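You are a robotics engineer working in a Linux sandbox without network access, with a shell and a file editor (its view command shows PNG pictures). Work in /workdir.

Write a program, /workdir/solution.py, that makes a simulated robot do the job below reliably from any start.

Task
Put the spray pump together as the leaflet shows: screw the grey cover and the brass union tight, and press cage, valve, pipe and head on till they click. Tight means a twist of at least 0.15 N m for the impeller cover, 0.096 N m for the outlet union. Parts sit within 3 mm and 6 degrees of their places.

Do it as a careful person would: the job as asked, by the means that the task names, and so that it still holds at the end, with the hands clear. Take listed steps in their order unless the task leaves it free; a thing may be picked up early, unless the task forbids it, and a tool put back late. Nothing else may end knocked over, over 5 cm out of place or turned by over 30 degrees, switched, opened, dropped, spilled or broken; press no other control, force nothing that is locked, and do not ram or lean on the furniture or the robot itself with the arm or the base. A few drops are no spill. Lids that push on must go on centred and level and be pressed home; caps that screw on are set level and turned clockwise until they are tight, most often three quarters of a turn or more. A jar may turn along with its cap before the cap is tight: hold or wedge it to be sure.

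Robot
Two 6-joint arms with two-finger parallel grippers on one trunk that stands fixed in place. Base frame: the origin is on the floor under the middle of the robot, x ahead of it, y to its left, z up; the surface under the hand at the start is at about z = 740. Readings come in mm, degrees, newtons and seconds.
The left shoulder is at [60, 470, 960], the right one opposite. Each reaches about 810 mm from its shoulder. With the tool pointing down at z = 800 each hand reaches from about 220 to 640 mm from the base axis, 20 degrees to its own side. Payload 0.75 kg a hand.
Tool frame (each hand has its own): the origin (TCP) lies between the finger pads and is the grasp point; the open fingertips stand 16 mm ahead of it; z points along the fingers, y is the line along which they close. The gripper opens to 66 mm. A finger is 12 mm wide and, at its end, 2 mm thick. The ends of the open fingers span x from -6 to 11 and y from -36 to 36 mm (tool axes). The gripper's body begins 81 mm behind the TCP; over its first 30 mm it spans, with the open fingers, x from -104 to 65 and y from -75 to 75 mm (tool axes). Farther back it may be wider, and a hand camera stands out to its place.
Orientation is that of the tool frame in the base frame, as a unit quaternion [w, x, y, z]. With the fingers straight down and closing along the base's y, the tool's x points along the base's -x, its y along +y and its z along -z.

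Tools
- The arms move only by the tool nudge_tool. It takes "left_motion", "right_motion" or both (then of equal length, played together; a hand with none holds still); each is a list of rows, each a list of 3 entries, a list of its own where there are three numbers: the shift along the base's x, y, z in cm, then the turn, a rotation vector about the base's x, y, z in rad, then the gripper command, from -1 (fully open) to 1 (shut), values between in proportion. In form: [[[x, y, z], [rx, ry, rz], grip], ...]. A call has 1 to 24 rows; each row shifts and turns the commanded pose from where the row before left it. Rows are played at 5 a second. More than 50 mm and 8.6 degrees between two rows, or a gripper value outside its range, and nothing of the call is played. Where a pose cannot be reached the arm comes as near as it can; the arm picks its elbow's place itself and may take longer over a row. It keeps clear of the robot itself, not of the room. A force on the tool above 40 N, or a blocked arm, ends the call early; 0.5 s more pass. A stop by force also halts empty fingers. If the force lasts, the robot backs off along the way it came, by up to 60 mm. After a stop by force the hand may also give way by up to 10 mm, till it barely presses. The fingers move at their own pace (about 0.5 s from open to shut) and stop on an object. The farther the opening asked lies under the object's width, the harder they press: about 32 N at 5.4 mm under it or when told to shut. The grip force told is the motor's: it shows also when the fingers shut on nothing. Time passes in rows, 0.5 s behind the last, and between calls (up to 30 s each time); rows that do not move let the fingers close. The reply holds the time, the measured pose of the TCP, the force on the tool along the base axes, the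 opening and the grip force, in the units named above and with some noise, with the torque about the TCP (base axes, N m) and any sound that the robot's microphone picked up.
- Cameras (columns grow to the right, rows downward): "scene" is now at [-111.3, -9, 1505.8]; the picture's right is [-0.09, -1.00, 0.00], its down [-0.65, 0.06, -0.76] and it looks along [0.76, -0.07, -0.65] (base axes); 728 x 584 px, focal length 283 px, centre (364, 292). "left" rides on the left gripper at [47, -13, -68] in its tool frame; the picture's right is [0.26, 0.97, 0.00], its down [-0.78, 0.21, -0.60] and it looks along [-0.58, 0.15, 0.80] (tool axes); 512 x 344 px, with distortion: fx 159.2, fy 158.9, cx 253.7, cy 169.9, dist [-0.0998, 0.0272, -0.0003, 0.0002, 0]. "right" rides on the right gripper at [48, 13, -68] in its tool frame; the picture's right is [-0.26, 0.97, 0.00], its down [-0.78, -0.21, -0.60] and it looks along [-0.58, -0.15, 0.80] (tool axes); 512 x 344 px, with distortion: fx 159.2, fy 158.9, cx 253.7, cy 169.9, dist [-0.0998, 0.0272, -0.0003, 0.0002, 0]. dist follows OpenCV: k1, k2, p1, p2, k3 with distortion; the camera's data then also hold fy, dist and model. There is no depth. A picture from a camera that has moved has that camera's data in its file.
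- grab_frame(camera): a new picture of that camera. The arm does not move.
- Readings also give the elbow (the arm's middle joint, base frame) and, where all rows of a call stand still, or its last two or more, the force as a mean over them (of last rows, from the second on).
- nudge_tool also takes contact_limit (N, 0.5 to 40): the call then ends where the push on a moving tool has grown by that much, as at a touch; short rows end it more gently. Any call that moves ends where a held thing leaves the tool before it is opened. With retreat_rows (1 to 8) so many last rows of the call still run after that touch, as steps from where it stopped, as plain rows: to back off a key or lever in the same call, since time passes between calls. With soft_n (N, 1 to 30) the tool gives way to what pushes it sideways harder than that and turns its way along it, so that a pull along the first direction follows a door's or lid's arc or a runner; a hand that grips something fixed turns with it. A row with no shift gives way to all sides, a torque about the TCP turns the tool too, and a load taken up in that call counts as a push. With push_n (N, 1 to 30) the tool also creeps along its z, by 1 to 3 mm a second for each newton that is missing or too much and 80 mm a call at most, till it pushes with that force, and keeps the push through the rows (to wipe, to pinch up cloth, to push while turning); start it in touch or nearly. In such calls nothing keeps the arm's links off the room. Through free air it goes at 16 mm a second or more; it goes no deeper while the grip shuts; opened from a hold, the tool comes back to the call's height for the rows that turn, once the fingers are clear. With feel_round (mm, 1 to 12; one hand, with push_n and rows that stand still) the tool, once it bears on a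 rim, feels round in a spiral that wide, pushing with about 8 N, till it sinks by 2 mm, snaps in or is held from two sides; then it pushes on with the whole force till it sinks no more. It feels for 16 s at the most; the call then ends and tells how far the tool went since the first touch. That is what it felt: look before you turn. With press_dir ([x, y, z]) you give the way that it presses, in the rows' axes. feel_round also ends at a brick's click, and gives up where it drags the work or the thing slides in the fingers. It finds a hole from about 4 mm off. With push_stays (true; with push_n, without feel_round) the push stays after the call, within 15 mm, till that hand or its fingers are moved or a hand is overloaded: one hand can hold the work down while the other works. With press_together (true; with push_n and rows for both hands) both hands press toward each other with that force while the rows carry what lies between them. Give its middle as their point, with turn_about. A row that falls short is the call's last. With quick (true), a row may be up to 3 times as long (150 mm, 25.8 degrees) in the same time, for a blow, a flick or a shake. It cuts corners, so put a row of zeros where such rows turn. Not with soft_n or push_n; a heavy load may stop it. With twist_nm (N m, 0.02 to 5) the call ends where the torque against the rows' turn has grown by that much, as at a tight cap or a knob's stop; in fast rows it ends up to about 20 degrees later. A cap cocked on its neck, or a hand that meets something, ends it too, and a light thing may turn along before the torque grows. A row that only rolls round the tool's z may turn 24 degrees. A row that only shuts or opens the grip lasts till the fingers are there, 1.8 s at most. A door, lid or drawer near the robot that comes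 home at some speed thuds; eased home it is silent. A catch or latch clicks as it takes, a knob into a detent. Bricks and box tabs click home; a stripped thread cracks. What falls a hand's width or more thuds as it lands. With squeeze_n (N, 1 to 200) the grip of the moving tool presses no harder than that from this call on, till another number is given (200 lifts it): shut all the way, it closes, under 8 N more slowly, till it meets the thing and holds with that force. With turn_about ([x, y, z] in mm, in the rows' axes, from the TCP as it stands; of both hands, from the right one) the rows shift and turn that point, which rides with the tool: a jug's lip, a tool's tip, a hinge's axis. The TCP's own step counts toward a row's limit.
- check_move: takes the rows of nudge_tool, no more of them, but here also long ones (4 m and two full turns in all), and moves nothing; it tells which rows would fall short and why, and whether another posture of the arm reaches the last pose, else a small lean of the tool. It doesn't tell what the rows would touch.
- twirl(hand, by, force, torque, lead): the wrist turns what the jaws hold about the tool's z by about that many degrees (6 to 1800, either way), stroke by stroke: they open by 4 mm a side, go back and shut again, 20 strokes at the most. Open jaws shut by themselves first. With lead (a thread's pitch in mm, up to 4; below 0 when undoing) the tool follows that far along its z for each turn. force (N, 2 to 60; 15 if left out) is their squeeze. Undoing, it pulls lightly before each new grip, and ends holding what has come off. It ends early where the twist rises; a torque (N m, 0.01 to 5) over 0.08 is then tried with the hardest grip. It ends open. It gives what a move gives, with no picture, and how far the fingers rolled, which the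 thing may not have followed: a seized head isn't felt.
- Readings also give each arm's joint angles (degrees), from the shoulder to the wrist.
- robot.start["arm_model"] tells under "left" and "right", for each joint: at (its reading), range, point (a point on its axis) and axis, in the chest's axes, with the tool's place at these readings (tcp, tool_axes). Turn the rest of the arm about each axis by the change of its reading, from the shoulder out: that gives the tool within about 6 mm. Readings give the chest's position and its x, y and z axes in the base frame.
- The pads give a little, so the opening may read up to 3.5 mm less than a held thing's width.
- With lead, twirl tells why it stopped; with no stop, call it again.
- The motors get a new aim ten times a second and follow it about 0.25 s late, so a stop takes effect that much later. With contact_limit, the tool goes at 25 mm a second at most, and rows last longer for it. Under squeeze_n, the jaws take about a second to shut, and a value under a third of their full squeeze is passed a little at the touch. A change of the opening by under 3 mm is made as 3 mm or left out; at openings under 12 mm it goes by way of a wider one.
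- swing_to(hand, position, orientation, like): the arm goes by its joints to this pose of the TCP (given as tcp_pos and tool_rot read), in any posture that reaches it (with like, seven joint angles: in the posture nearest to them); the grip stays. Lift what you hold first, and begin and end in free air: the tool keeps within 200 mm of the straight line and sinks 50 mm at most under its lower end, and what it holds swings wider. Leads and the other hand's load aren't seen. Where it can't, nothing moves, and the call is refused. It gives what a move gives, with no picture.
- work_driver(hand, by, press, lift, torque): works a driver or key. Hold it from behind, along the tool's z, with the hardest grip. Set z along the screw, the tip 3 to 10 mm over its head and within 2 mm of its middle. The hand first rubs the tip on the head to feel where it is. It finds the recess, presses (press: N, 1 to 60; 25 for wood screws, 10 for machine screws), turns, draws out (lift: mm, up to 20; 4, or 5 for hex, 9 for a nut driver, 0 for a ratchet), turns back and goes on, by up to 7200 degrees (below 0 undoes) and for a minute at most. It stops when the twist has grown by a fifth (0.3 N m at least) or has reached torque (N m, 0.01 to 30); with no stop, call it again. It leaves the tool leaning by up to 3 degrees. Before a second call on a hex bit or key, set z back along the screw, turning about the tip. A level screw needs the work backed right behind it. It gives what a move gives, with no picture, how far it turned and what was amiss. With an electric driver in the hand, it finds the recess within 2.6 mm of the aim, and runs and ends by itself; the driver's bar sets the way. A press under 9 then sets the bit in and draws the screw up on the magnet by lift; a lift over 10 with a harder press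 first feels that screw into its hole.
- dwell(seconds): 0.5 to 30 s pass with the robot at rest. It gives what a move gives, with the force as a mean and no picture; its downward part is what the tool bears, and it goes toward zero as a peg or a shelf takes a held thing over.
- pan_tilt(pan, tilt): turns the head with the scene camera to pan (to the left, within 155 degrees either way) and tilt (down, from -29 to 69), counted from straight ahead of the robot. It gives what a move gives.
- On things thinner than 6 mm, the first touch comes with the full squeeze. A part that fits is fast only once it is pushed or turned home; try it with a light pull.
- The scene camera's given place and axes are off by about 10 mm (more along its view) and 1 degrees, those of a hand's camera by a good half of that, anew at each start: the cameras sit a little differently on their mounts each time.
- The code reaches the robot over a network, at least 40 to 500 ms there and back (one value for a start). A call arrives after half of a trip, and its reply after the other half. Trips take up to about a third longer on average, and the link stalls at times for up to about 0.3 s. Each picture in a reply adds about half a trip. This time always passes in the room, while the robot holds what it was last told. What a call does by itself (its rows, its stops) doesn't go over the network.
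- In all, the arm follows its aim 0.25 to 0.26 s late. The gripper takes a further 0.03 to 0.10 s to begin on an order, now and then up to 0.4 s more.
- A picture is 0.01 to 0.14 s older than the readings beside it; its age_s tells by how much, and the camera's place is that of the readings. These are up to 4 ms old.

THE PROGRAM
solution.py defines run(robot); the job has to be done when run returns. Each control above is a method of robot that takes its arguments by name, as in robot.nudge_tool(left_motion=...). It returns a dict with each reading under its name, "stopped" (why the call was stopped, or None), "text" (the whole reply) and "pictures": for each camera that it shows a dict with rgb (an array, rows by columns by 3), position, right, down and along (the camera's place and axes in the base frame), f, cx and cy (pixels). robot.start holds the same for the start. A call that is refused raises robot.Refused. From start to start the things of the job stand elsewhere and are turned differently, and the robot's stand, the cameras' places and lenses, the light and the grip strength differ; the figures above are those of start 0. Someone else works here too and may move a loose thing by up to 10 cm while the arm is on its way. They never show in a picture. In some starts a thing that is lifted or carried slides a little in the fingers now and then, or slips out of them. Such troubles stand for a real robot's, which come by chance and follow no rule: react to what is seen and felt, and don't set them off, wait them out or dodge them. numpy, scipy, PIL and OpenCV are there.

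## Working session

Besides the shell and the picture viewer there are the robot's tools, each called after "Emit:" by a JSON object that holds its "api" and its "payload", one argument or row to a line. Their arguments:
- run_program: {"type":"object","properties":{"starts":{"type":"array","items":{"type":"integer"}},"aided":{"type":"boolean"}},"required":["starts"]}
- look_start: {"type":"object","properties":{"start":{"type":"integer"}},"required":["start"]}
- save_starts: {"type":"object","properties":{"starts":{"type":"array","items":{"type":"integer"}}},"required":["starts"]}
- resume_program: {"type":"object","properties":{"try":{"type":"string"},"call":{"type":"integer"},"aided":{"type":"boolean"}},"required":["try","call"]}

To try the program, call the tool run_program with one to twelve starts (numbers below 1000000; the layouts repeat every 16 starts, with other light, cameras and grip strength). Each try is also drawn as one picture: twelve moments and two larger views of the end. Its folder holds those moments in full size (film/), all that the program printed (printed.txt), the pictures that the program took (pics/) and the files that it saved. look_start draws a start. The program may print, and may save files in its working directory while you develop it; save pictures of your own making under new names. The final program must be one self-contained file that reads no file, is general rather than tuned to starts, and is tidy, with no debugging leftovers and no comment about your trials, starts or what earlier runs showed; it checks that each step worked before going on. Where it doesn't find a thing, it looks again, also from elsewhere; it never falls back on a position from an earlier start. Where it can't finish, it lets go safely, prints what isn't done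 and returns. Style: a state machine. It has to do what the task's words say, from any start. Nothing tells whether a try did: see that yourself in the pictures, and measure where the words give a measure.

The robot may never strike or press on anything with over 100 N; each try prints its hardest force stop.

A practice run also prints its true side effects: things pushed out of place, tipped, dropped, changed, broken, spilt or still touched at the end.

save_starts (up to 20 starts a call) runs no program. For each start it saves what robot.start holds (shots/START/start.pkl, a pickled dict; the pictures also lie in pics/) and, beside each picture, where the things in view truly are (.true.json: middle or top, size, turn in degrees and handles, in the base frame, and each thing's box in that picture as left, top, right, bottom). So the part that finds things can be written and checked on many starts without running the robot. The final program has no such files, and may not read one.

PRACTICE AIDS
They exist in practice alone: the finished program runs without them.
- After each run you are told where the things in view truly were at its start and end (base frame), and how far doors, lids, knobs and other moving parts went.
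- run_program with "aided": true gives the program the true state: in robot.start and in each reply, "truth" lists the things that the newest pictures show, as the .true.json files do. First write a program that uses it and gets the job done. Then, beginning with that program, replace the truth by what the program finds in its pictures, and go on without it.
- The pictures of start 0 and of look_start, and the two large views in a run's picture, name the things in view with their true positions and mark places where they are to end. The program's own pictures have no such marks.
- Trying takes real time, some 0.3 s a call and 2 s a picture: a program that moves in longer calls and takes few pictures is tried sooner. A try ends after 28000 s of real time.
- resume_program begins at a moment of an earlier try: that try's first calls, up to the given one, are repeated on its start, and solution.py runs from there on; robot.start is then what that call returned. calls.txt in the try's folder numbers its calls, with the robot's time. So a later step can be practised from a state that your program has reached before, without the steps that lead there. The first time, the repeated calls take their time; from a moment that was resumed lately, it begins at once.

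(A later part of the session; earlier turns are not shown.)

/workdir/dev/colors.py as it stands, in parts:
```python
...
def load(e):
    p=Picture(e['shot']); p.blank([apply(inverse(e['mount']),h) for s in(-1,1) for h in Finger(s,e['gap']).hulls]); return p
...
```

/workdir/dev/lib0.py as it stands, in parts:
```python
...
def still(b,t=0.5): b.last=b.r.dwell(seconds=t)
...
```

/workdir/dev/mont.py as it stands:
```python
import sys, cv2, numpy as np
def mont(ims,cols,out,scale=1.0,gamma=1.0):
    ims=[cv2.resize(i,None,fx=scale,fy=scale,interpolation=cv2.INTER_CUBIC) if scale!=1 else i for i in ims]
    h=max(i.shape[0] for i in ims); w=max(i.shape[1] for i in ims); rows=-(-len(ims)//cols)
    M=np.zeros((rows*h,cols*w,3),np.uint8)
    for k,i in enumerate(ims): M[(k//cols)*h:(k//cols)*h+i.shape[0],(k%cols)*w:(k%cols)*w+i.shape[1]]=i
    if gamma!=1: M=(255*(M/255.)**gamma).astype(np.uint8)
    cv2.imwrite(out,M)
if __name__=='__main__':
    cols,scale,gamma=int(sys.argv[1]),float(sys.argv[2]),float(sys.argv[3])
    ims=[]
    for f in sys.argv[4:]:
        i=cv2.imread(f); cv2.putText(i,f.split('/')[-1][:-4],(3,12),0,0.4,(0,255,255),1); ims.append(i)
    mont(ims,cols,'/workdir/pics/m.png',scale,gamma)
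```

View /workdir/pics/m.png

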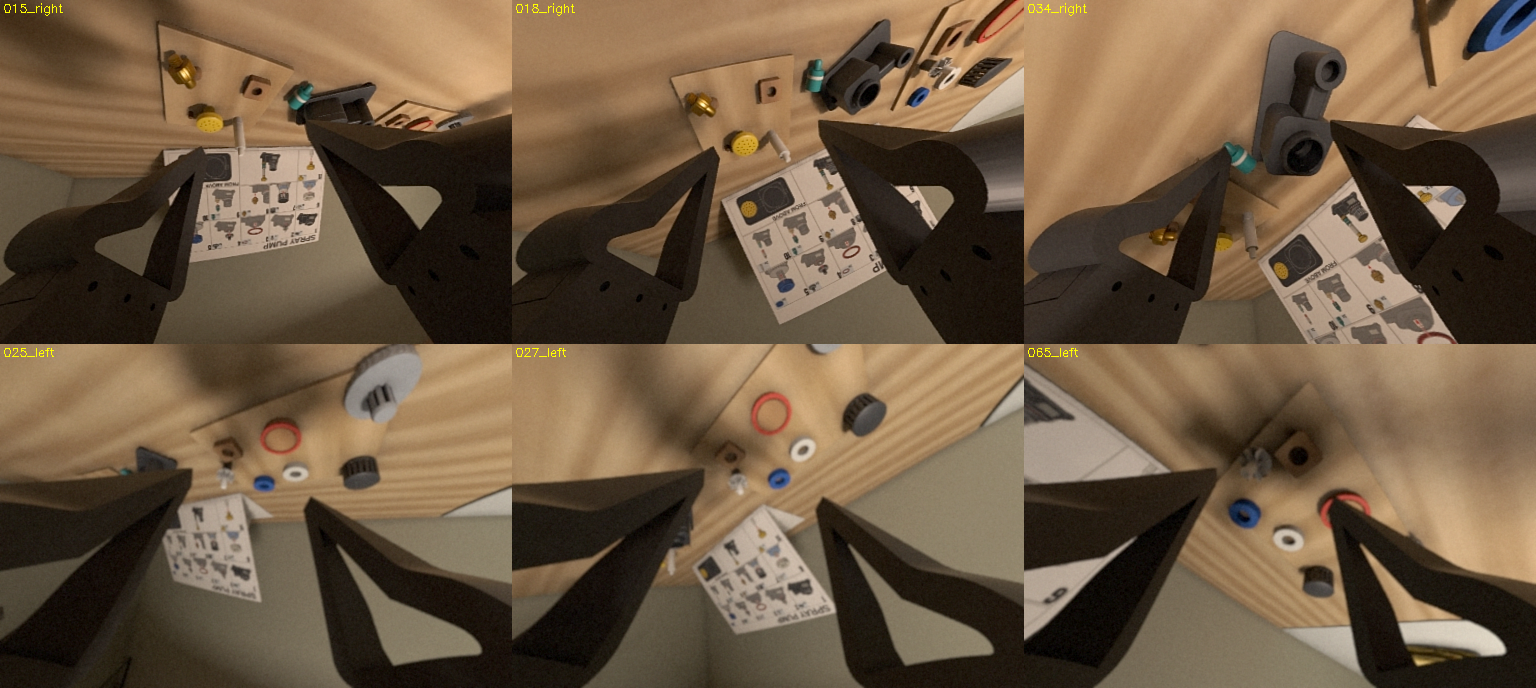

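```bash
cd /workdir; for r in 033 036 038 041; do echo "--- $r"; cut -c1-200 runs/${r}_start3/printed.txt | sed 's/tcp \[[^]]*\]//' | head -32; done | cut -c1-170; tail -c 900 runs/036_start3/printed.txt
```

```text
--- 033
[310] grip  F [ 2.1 -3.8 -1. ] Mz -0.01 gap 16.7  True rel -30 z 60 tilt 0 body [286.0, 0.0] -90
[312] rolled  F [-1.2  4.3 13.7] Mz 0.02 gap 16.7  159.0 rel 7 z 58 tilt 0 body [286.0, -1.0] -90
[327] grip  F [ 1.4 -1.6  0.8] Mz -0.01 gap 16.8  True rel 60 z 59 tilt 0 body [287.0, 0.0] -90
[329] rolled  F [-2.5  3.8 11.2] Mz 0.06 gap 16.8  160.0 rel 107 z 56 tilt 0 body [285.0, -1.0] -97
[344] grip  F [ 0.7 -2.  -0.4] Mz 0.03 gap 16.8  True rel -83 z 58 tilt 1 body [286.0, -1.0] -96
CHECKPOINT nearly 345
[347] r  F [-3.9  8.5 16.4] Mz 0.03 gap 16.8  -146.0 rel -93 z 58 tilt 0 body [287.0, -4.0] -97
[349] r  F [-2.2  5.7 16.7] Mz 0.09 gap 16.8  -134.0 rel -105 z 57 tilt 0 body [287.0, -4.0] -97
[351] r  F [-5.2  7.6 15.3] Mz 0.1 gap 17.0  -122.0 rel -117 z 57 tilt 0 body [287.0, -4.0] -97
[353] r  F [-2.7  4.4 17. ] Mz 0.08 gap 17.2  -110.0 rel -130 z 57 tilt 0 body [287.0, -4.0] -97
[355] r  F [-3.8  6.1 18.4] Mz 0.09 gap 17.2  -99.0 rel -141 z 57 tilt 0 body [287.0, -4.0] -98
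[357] r  F [-3.5  4.7 16.5] Mz 0.11 gap 17.2  -87.0 rel -153 z 57 tilt 0 body [287.0, -4.0] -98
[359] r  F [-3.5  5.2 16.2] Mz 0.07 gap 17.2  -75.0 rel -166 z 57 tilt 0 body [288.0, -4.0] -98
[361] r  F [-2.9  6.4 16.1] Mz 0.05 gap 17.2  -62.0 rel -179 z 57 tilt 0 body [288.0, -4.0] -98
[363] r  F [-3.9  5.8 16.9] Mz 0.09 gap 17.0  -51.0 rel 169 z 57 tilt 0 body [288.0, -4.0] -98
[365] r  F [-4.2  5.5 17.2] Mz 0.11 gap 16.8  -39.0 rel 156 z 57 tilt 0 body [288.0, -4.0] -98
[367] r  F [-4.   7.5 15.1] Mz 0.02 gap 16.7  -27.0 rel 142 z 57 tilt 0 body [288.0, -4.0] -98
[369] r  F [-4.1  6.9 17.4] Mz 0.08 gap 16.7  -15.0 rel 129 z 57 tilt 0 body [288.0, -4.0] -97
[371] r  F [-2.7  7.2 15.7] Mz 0.07 gap 16.7  -3.0 rel 117 z 56 tilt 0 body [288.0, -5.0] -98
[373] r  F [-2.5  6.3 16.1] Mz 0.1 gap 16.7  9.0 rel 105 z 56 tilt 0 body [288.0, -5.0] -98
[375] r  F [-2.8  7.1 17.8] Mz 0.06 gap 16.7  21.0 rel 92 z 56 tilt 0 body [288.0, -5.0] -98
[377] r  F [-3.8  7.8 19. ] Mz 0.06 gap 16.8  33.0 rel 80 z 56 tilt 0 body [288.0, -5.0] -98
--- 036
[304] back  F [-0.1  1.5  1. ] Mz -0.05 gap 31.8  -160.0 rel -30 z 60 tilt 0 body [286.0, 0.0] -90
[315] rolled  F [ 3.2 -5.  -0.2] Mz 0.05 gap 16.7  160.0 rel 40 z 59 tilt 1 body [277.0, 4.0] -121
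[318] back  F [ 0.2 -0.5 -1.2] Mz -0.04 gap 31.6  -160.0 rel 39 z 58 tilt 0 body [278.0, 4.0] -120
[329] rolled  F [ 1.8 -1.6  0.4] Mz 0.04 gap 16.8  161.0 rel 153 z 57 tilt 1 body [268.0, 29.0] 166
[332] back  F [-0.1 -0.9 -2.4] Mz -0.05 gap 31.8  -160.0 rel 153 z 57 tilt 0 body [268.0, 29.0] 166
[341] rolled  F [ 1.7 -1.1  4.9] Mz 0.01 gap 16.3  51.0 rel -35 z 56 tilt 0 body [271.0, 33.0] 145
CHECKPOINT nearly 342
[344] pressed  F [ 1.5 -4.4 28.4] Mz 0.01 gap 16.5  51.0 rel -35 z 55 tilt 0 body [271.0, 33.0] 145
52.1 0.11 rel -35  145.0 ; 54.3 0.14 rel -35  145.0 ; 55.7 0.18 rel -35  145.0 ; 58.1 0.24 rel -35  145.0 ; 59.6 0.27 rel -35  145.0 ; 61.4 0.3 rel -35  145.0 ; 64.5 0.05
--- 038
[312] rolled  F [-0.1 -0.4 19. ] Mz 0.07 gap 16.7  160.0 rel 9 z 58 tilt 0 body [286.0, 0.0] -90
[327] rolled  F [ 1.4 -2.6 20.6] Mz 0.05 gap 16.8  159.0 rel 51 z 56 tilt 0 body [286.0, 1.0] -90
[340] rolled  F [-0.2  0.6  6.9] Mz 0.12 gap 16.8  -67.0 rel -37 z 55 tilt 0 body [288.0, 1.0] -78
[343] tight  F [ 0.2 -0.4 25.1] Mz 0.12 gap 16.5  -55.0 rel -37 z 55 tilt 0 body [288.0, 1.0] -78
cover true[ 0.5 -0.2 55. ] tilt 0 yaw -115.0 est[ 0.6 -1.2 56.9] 1
CHECKPOINT tight 348
[369] took blue ring  F [-0.6 -0.5  2.6] Mz -0.05 gap 32.8  cost 15.9 slant 40 pad in part [0.7 0.3 9.6] blue 0.39/53/0.1 whit 0.92/13/0.9
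   lifted False [592.0, 69.0, 787.0] 0 gap 30.1 pad in part [0.7 0.3 9.6] axis [-37.3   0.  -43.1] blue 0.34/52/0.3 whit 0.72/17/0.7
[379] hover True blue ring true[ 0.5  1.8 99. ] tilt 0 yaw 144.0 est[-0.   0.8 99. ] 0 blue 0.39/51/1.0 body 0.12/129/0.7 cove 0.79/66/0.7 seal 0.67/22/0.8
CHECKPOINT bluehover 380
[401] on  F [-0.1 -1.1  7.5] Mz 0.02 gap 40.6  True blue ring true[ 0.5  0.8 68. ] tilt 0 yaw 145.0 est[ 0.6  0.  69.7] 2 blue 0.87/46/1.5 body 0.31/103/3.5 cove 0.70/58/
CHECKPOINT blueon 402
blue ring true[ 0.5  0.8 68. ] tilt 0 yaw 145.0 est[ 0.4 -0.3 68.6] 2 blue 0.86/64/0.5 cove 0.67/67/1.5 seal 0.72/22/0.6 body 0.13/123/0.2
[422] took white ring  F [-4.   2.   1.1] Mz -0.02 gap 34.5  cost 7.7 slant 10 pad in part [0.2 0.  8.3] whit 0.42/64/1.1 cage 0.82/46/0.7
   lifted False [580.0, 202.0, 785.0] 1 gap 31.3 pad in part [0.2 0.  8.3] axis [ -9.8   0.9 -56.1] whit 0.36/66/1.2 cage 0.83/72/0.9
[443] hover False white ring true[-0.5  2.8 95. ] tilt 1 yaw 61.0 est[-0.8  1.8 95.3] 1 whit 0.30/65/0.6 body 0.17/102/0.5 cove 0.82/48/0.6 blue 0.91/36/0.6 seal 0.95/20/
CHECKPOINT whithover 444
[454] on  F [-1.1  1.8 11. ] Mz 0.05 gap 41.1  True white ring true[ 0.5  0.8 82. ] tilt 0 yaw 62.0 est[ 0.2  0.3 81. ] 3 whit 0.87/54/1.5 body 0.14/115/0.7 cove 0.84/58/
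CHECKPOINT whiton 455
white ring true[-0.5  0.8 82. ] tilt 0 yaw 62.0 est[-0.8  0.5 83. ] 4 whit 0.92/72/0.9 cove 0.80/60/0.6 blue 0.59/22/0.2 seal 1.00/18/0.4 body 0.13/181/0.4
[478] took cage  F [-4.3  2.2  1.8] Mz -0.01 gap 48.6  cost 2.3 slant 10 pad in part [ 0.3  0.1 22.4] cage 0.84/57/0.4
   lifted True [595.0, 286.0, 792.0] 0 gap 48.6 pad in part [ 0.3  0.  22.4] axis [ -9.3   0.3 -56.2] cage 0.80/57/0.2
[499] hover False cage true[-1.5  4.8 94. ] tilt 0 yaw -109.0 est[-1.2  2.9 94.3] 0 cage 0.88/57/0.1 body 0.14/82/0.4 cove 0.93/30/0.4 blue 0.91/11/0.2 seal 1.00/18/0.4
CHECKPOINT cagehover 500
[533] on  F [ 1.  -1.6  3.4] Mz 0.03 gap 48.5  False cage true[ 0.5  0.8 69. ] tilt 1 yaw -110.0 est[ 0.1  0.2 70.2] 2 cage 0.65/57/0.7 body 0.15/106/1.5 cove 0.94/29/0.6
CHECKPOINT cageon 534
[536] press 5  F [-0.7  0.2  8.4] Mz -0.01 gap 48.5  cage true[ 0.5  0.8 69. ] tilt 1 yaw -109.0 est[ 0.1  0.5 69.7] 2
[538] press 10  F [ 0.9 -0.9 12.9] Mz -0.02 gap 48.5  cage true[ 0.5  0.8 69. ] tilt 1 yaw -109.0 est[ 0.   0.9 69.2] 2
[540] press 15  F [ 0.5 -2.6 17.9] Mz 0.03 gap 48.5  cage true[ 0.5  0.8 69. ] tilt 1 yaw -109.0 est[-0.1  0.7 69. ] 2
[542] press 20  F [ 2.  -5.8 22.5] Mz 0.05 gap 48.5 heard: snap cage true[-0.5  0.8 68. ] tilt 1 yaw -110.0 est[-0.1  0.3 68.5] 1
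[544] press 25  F [ 2.1 -6.1 27.4] Mz 0.06 gap 48.5  cage true[-0.9  0.7 68. ] tilt 1 yaw -110.0 est[-0.1  0.2 68.5] 1
cage true[ 0.5  0.8 68. ] tilt 0 yaw -109.0 est[-0.8 -0.5 69. ] 2 cage 0.67/70/0.6 cove 0.78/27/0.9 seal 0.94/16/0.3 body 0.10/143/0.4
--- 041
CHECKPOINT uniongrip 644
648 pressed [298.5 -41.1 820.5] [ 1.   2.3 13.8] 0.07 24.5 -159.0 rel -46 z 53 tilt 0 body [289.0, 2.0] -78 
650 rolled [299.2 -41.4 818.4] [2.6 3.  8.9] 0.06 24.5 160.0 rel -4 z 51 tilt 0 body [289.0, 1.0] -79 
672 pressed [299.8 -40.9 818.3] [ 3.2  3.6 11.8] -0.01 24.5 -160.0 rel -4 z 51 tilt 0 body [289.0, 2.0] -79 
674 rolled [299.1 -40.5 817. ] [ 2.3  3.3 12.4] 0.07 24.3 159.0 rel 37 z 49 tilt 0 body [289.0, 2.0] -79 
694 pressed [300.4 -40.2 816.9] [ 2.9  3.5 12.7] -0.02 24.3 -159.0 rel 36 z 49 tilt 0 body [289.0, 2.0] -79 
696 rolled [300.2 -41.2 814.8] [ 2.2  1.9 11.2] 0.14 24.3 161.0 rel 82 z 48 tilt 0 body [293.0, 0.0] -83 
715 pressed [301.7 -41.5 817.1] [ 1.5  2.1 13.2] 0.02 24.3 -161.0 rel 82 z 48 tilt 0 body [293.0, 0.0] -83 
718 rolled [300.8 -46.3 816.3] [ 0.4 -0.6  7.2] -0.04 24.3 -42.0 rel -38 z 47 tilt 0 body [293.0, 0.0] -83 
721 tight [300.9 -46.6 815.8] [ 0.4 -1.5 25.8] 0.13 24.3 -39.0 rel -40 z 47 tilt 0 body [293.0, 0.0] -83 
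723 tight [300.7 -46.5 815.7] [ 0.4 -1.2 25.6] 0.24 24.3 -35.0 rel -44 z 47 tilt 0 body [293.0, 0.0] -83 
725 tight [300.5 -47.1 814.4] [-0.5 -0.8 24.9] 0.27 24.5 -31.0 rel -44 z 47 tilt 0 body [293.0, 0.0] -83 
727 tight [300.4 -47.6 814.1] [ 0.  -0.3 26.3] 0.48 24.3 -28.0 rel -44 z 47 tilt 0 body [293.0, 0.0] -83 
729 tight [299.8 -48.3 813.9] [-2.1 -4.3 25.7] 0.5 24.0 -23.0 rel -44 z 47 tilt 0 body [293.0, 0.0] -83 
union true[-0.3  0.9 47. ] tilt 0 yaw -127.0 est[ 0.4  0.4 48.8] 0 body 0.76/106/0.6 unio 0.36/53/0.7 cage 0.88/48/0.9 cove 0.91/24/0.4 seal 0.76/13/0.3
CHECKPOINT uniontight 734
8.0, 29.0] 166
[332] back tcp [292.1  24.3 837.1] F [-0.1 -0.9 -2.4] Mz -0.05 gap 31.8  -160.0 rel 153 z 57 tilt 0 body [268.0, 29.0] 166
[341] rolled tcp [292.1  22.4 836.5] F [ 1.7 -1.1  4.9] Mz 0.01 gap 16.3  51.0 rel -35 z 56 tilt 0 body [271.0, 33.0] 145
CHECKPOINT nearly 342
[344] pressed tcp [292.6  22.9 835.1] F [ 1.5 -4.4 28.4] Mz 0.01 gap 16.5  51.0 rel -35 z 55 tilt 0 body [271.0, 33.0] 145
52.1 0.11 rel -35  145.0 ; 54.3 0.14 rel -35  145.0 ; 55.7 0.18 rel -35  145.0 ; 58.1 0.24 rel -35  145.0 ; 59.6 0.27 rel -35  145.0 ; 61.4 0.3 rel -35  145.0 ; 64.5 0.05 rel -36  145.0 ; 66.1 0.16 rel -36  145.0 ; 67.9 0.19 rel -36  145.0 ; 69.9 0.28 rel -36  145.0 ; 71.9 0.24 rel -36  145.0 ; 73.9 0.2 rel -36  145.0 ; 76.3 0.18 rel -36  145.0 ; 77.5 0.24 rel -36  145.0 ; [373] end tcp [295.5  24.3 832.9] F [-0.5  0.1 24.4] Mz 0.24 gap 16.2  77.0 rel -36 z 55 tilt 0 body [271.0, 33.0] 145
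```

```bash
cd /workdir; cat dev/colors.py | head -20; python3 - <<'E'
import pickle
L=pickle.load(open('/workdir/runs/045_start16/log.pkl','rb'))
print(L[0].keys(), L[0]['shot'].keys())
import sys; sys.path.insert(0,'/workdir/dev')
d=pickle.load(open('/workdir/shots/0/start.pkl','rb')); print(d.keys()); print(d['text'][:1500])
E
```

```text
from viz import *
import pickle,glob
def surface(solids,step=1.5):
    P=[]
    for s in solids:
        O=s.outline
        for (r0,z0),(r1,z1) in zip(O,np.roll(O,-1,0)):
            for t in np.linspace(0,1,max(2,int(math.hypot(r1-r0,z1-z0)/step))):
                r,z=r0+t*(r1-r0),z0+t*(z1-z0); c,o=s.ring(max(8,int(r*5))); P.append(c+o*r+UP*z)
        if s.half.any():
            g=np.stack(np.meshgrid(np.arange(-s.half[0],s.half[0],1.),np.arange(-s.half[1],s.half[1],1.),[s.high]),-1).reshape(-1,3); P.append(g+s.foot)
    return np.concatenate(P)
SURF={n:surface(SHAPES[n]) for n in SHAPES}
def mask(p,n,M):
    m=np.zeros((344,512),np.uint8); X=apply(M,SURF[n]); X=X[X[:,2]>10]; u=np.round(p.pixels(X)).astype(int); u=u[(u>=0).all(1)&(u<[512,344]).all(1)]; m[u[:,1],u[:,0]]=1
    return cv2.morphologyEx(m,cv2.MORPH_CLOSE,np.ones((4,4),np.uint8))
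def load(e):
    p=Picture(e['shot']); p.blank([apply(inverse(e['mount']),h) for s in(-1,1) for h in Finger(s,e['gap']).hulls]); return p
if __name__=='__main__':
  D={n:[] for n in [*SHAPES,'wood']}
dict_keys(['n', 'shot', 'truth', 'side', 'gap', 'mount', 'q', 'cam', 'fits', 'parts', 'final', 'truths']) dict_keys(['position', 'right', 'down', 'along', 'f', 'cx', 'cy', 'fy', 'dist', 'model', 'age_s', 'rgb'])
dict_keys(['stopped', 'text', 'time', 'left_tcp_pos', 'left_tool_rot', 'left_wrist_force', 'left_moment', 'left_finger_gap', 'left_grip_force', 'left_joint angles', 'left_elbow', 'right_tcp_pos', 'right_tool_rot', 'right_wrist_force', 'right_moment', 'right_finger_gap', 'right_grip_force', 'right_joint angles', 'right_elbow', 'chest position', 'chest axes', 'head pan, tilt', 'pictures', 'arm_model'])
time: 0.0
left_tcp_pos: [316.0, 725.4, 991.6]
left_tool_rot: [-0.01, -0.002, 1.0, -0.01]
left_wrist_force: [-1.0, -0.8, 0.3]
left_moment: [0.03, 0.0, 0.01]
left_finger_gap: 66.0
left_grip_force: 0.1
left_joint angles: [-44.9, 2.8, 0.0, 99.8, 0.0, 79.0, -44.7]
left_elbow: [112.9, 522.0, 1256.9]
right_tcp_pos: [338.3, -98.4, 992.6]
right_tool_rot: [-0.007, -0.003, 1.0, -0.008]
right_wrist_force: [0.0, 0.5, 0.3]
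right_moment: [0.02, -0.03, -0.01]
right_finger_gap: 66.0
right_grip_force: 0.0
right_joint angles: [53.1, 22.4, 0.0, 71.9, 0.1, 86.9, 52.7]
right_elbow: [162.2, -334.9, 1215.1]
chest position: [-0.1, -0.0, 959.9]
chest axes: [[1.0, 0.0, 0.0], [0.0, 1.0, 0.0], [0.0, 0.0, 1.0]]
head pan, tilt: [-5.4, 40.5]
```

```bash
cd /workdir/dev; cat > tr.py <<'E'
from viz import *
import pickle,glob
np.set_printoptions(precision=2)
rows=[]
for f in sorted(glob.glob('/workdir/runs/%s/trace.pkl'%sys.argv[1])):
    try: T=pickle.load(open(f,'rb'))
    except Exception as e: continue
    for e in T:
        if e['who'].startswith('inch') and not e['stop'] and e['F'][2]<4.5:
            lead=e['c0']-e['droop']-e['q0']; dc=e['cmds'][-1]-e['c0']; dq=e['q1']-e['q0']; rows.append((lead,dc,dq))
A=np.array(rows); print(A.shape)
for j in range(5):
    lead,dc,dq=A[:,0,j],A[:,1,j],A[:,2,j]; still=np.abs(dc)<1e-3
    print('joint',j,'still n',still.sum(),'|dq| pct50/90/99',np.percentile(np.abs(dq[still]),[50,90,99]) if still.any() else '', 'along lead mean %.3f'%(dq*np.sign(lead))[still].mean() if still.any() else '')
    for name,m in (('same',~still&(dc*lead>0)),('rev',~still&(dc*lead<=0))):
        out=[]
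        for lo,hi in ((0,.1),(.1,.2),(.2,.35),(.35,.6),(.6,1),(1,3)):
            k=m&(np.abs(dc)>=lo)&(np.abs(dc)<hi)
            if k.sum()>3: out.append('%.2f>%.2f±%.2f(%d)'%(np.abs(dc[k]).mean(),(dq*np.sign(dc))[k].mean(),(dq*np.sign(dc)-np.abs(dc))[k].std(),k.sum()))
        print('   ',name,' '.join(out))
E
python3 tr.py '0[34]*'
```

```text
(309, 3, 6)
joint 0 still n 290 |dq| pct50/90/99 [0.02 0.07 0.19] along lead mean 0.013
    same 0.28>0.14±0.15(9) 0.40>0.21±0.14(6)
    rev 
joint 1 still n 190 |dq| pct50/90/99 [0.04 0.14 0.29] along lead mean 0.025
    same 0.18>0.18±0.10(13) 0.29>0.27±0.12(40) 0.44>0.38±0.17(59)
    rev 
joint 2 still n 288 |dq| pct50/90/99 [0.07 0.18 0.33] along lead mean 0.005
    same 0.55>0.41±0.14(4) 0.80>0.68±0.64(4) 1.35>1.77±0.22(5)
    rev 0.40>0.20±0.25(6)
joint 3 still n 2 |dq| pct50/90/99 [0.31 0.35 0.36] along lead mean 0.047
    same 0.05>0.09±0.14(103) 0.15>0.16±0.17(56) 0.26>0.29±0.23(33) 0.48>0.55±0.30(11) 0.73>0.84±0.23(6)
    rev 0.05>0.01±0.18(11) 0.15>0.03±0.13(20) 0.27>0.03±0.14(35) 0.45>0.07±0.28(22) 0.73>0.30±0.31(8)
joint 4 still n 1 |dq| pct50/90/99 [0.08 0.08 0.08] along lead mean -0.078
    same 0.05>0.13±0.19(38) 0.15>0.18±0.26(30) 0.26>0.31±0.27(48) 0.45>0.48±0.35(30) 0.76>0.72±0.37(20) 1.18>1.34±0.31(6)
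    rev 0.04>0.04±0.14(27) 0.15>0.01±0.21(20) 0.27>0.14±0.19(32) 0.47>0.28±0.24(30) 0.75>0.45±0.31(16) 1.29>0.99±0.50(11)
```

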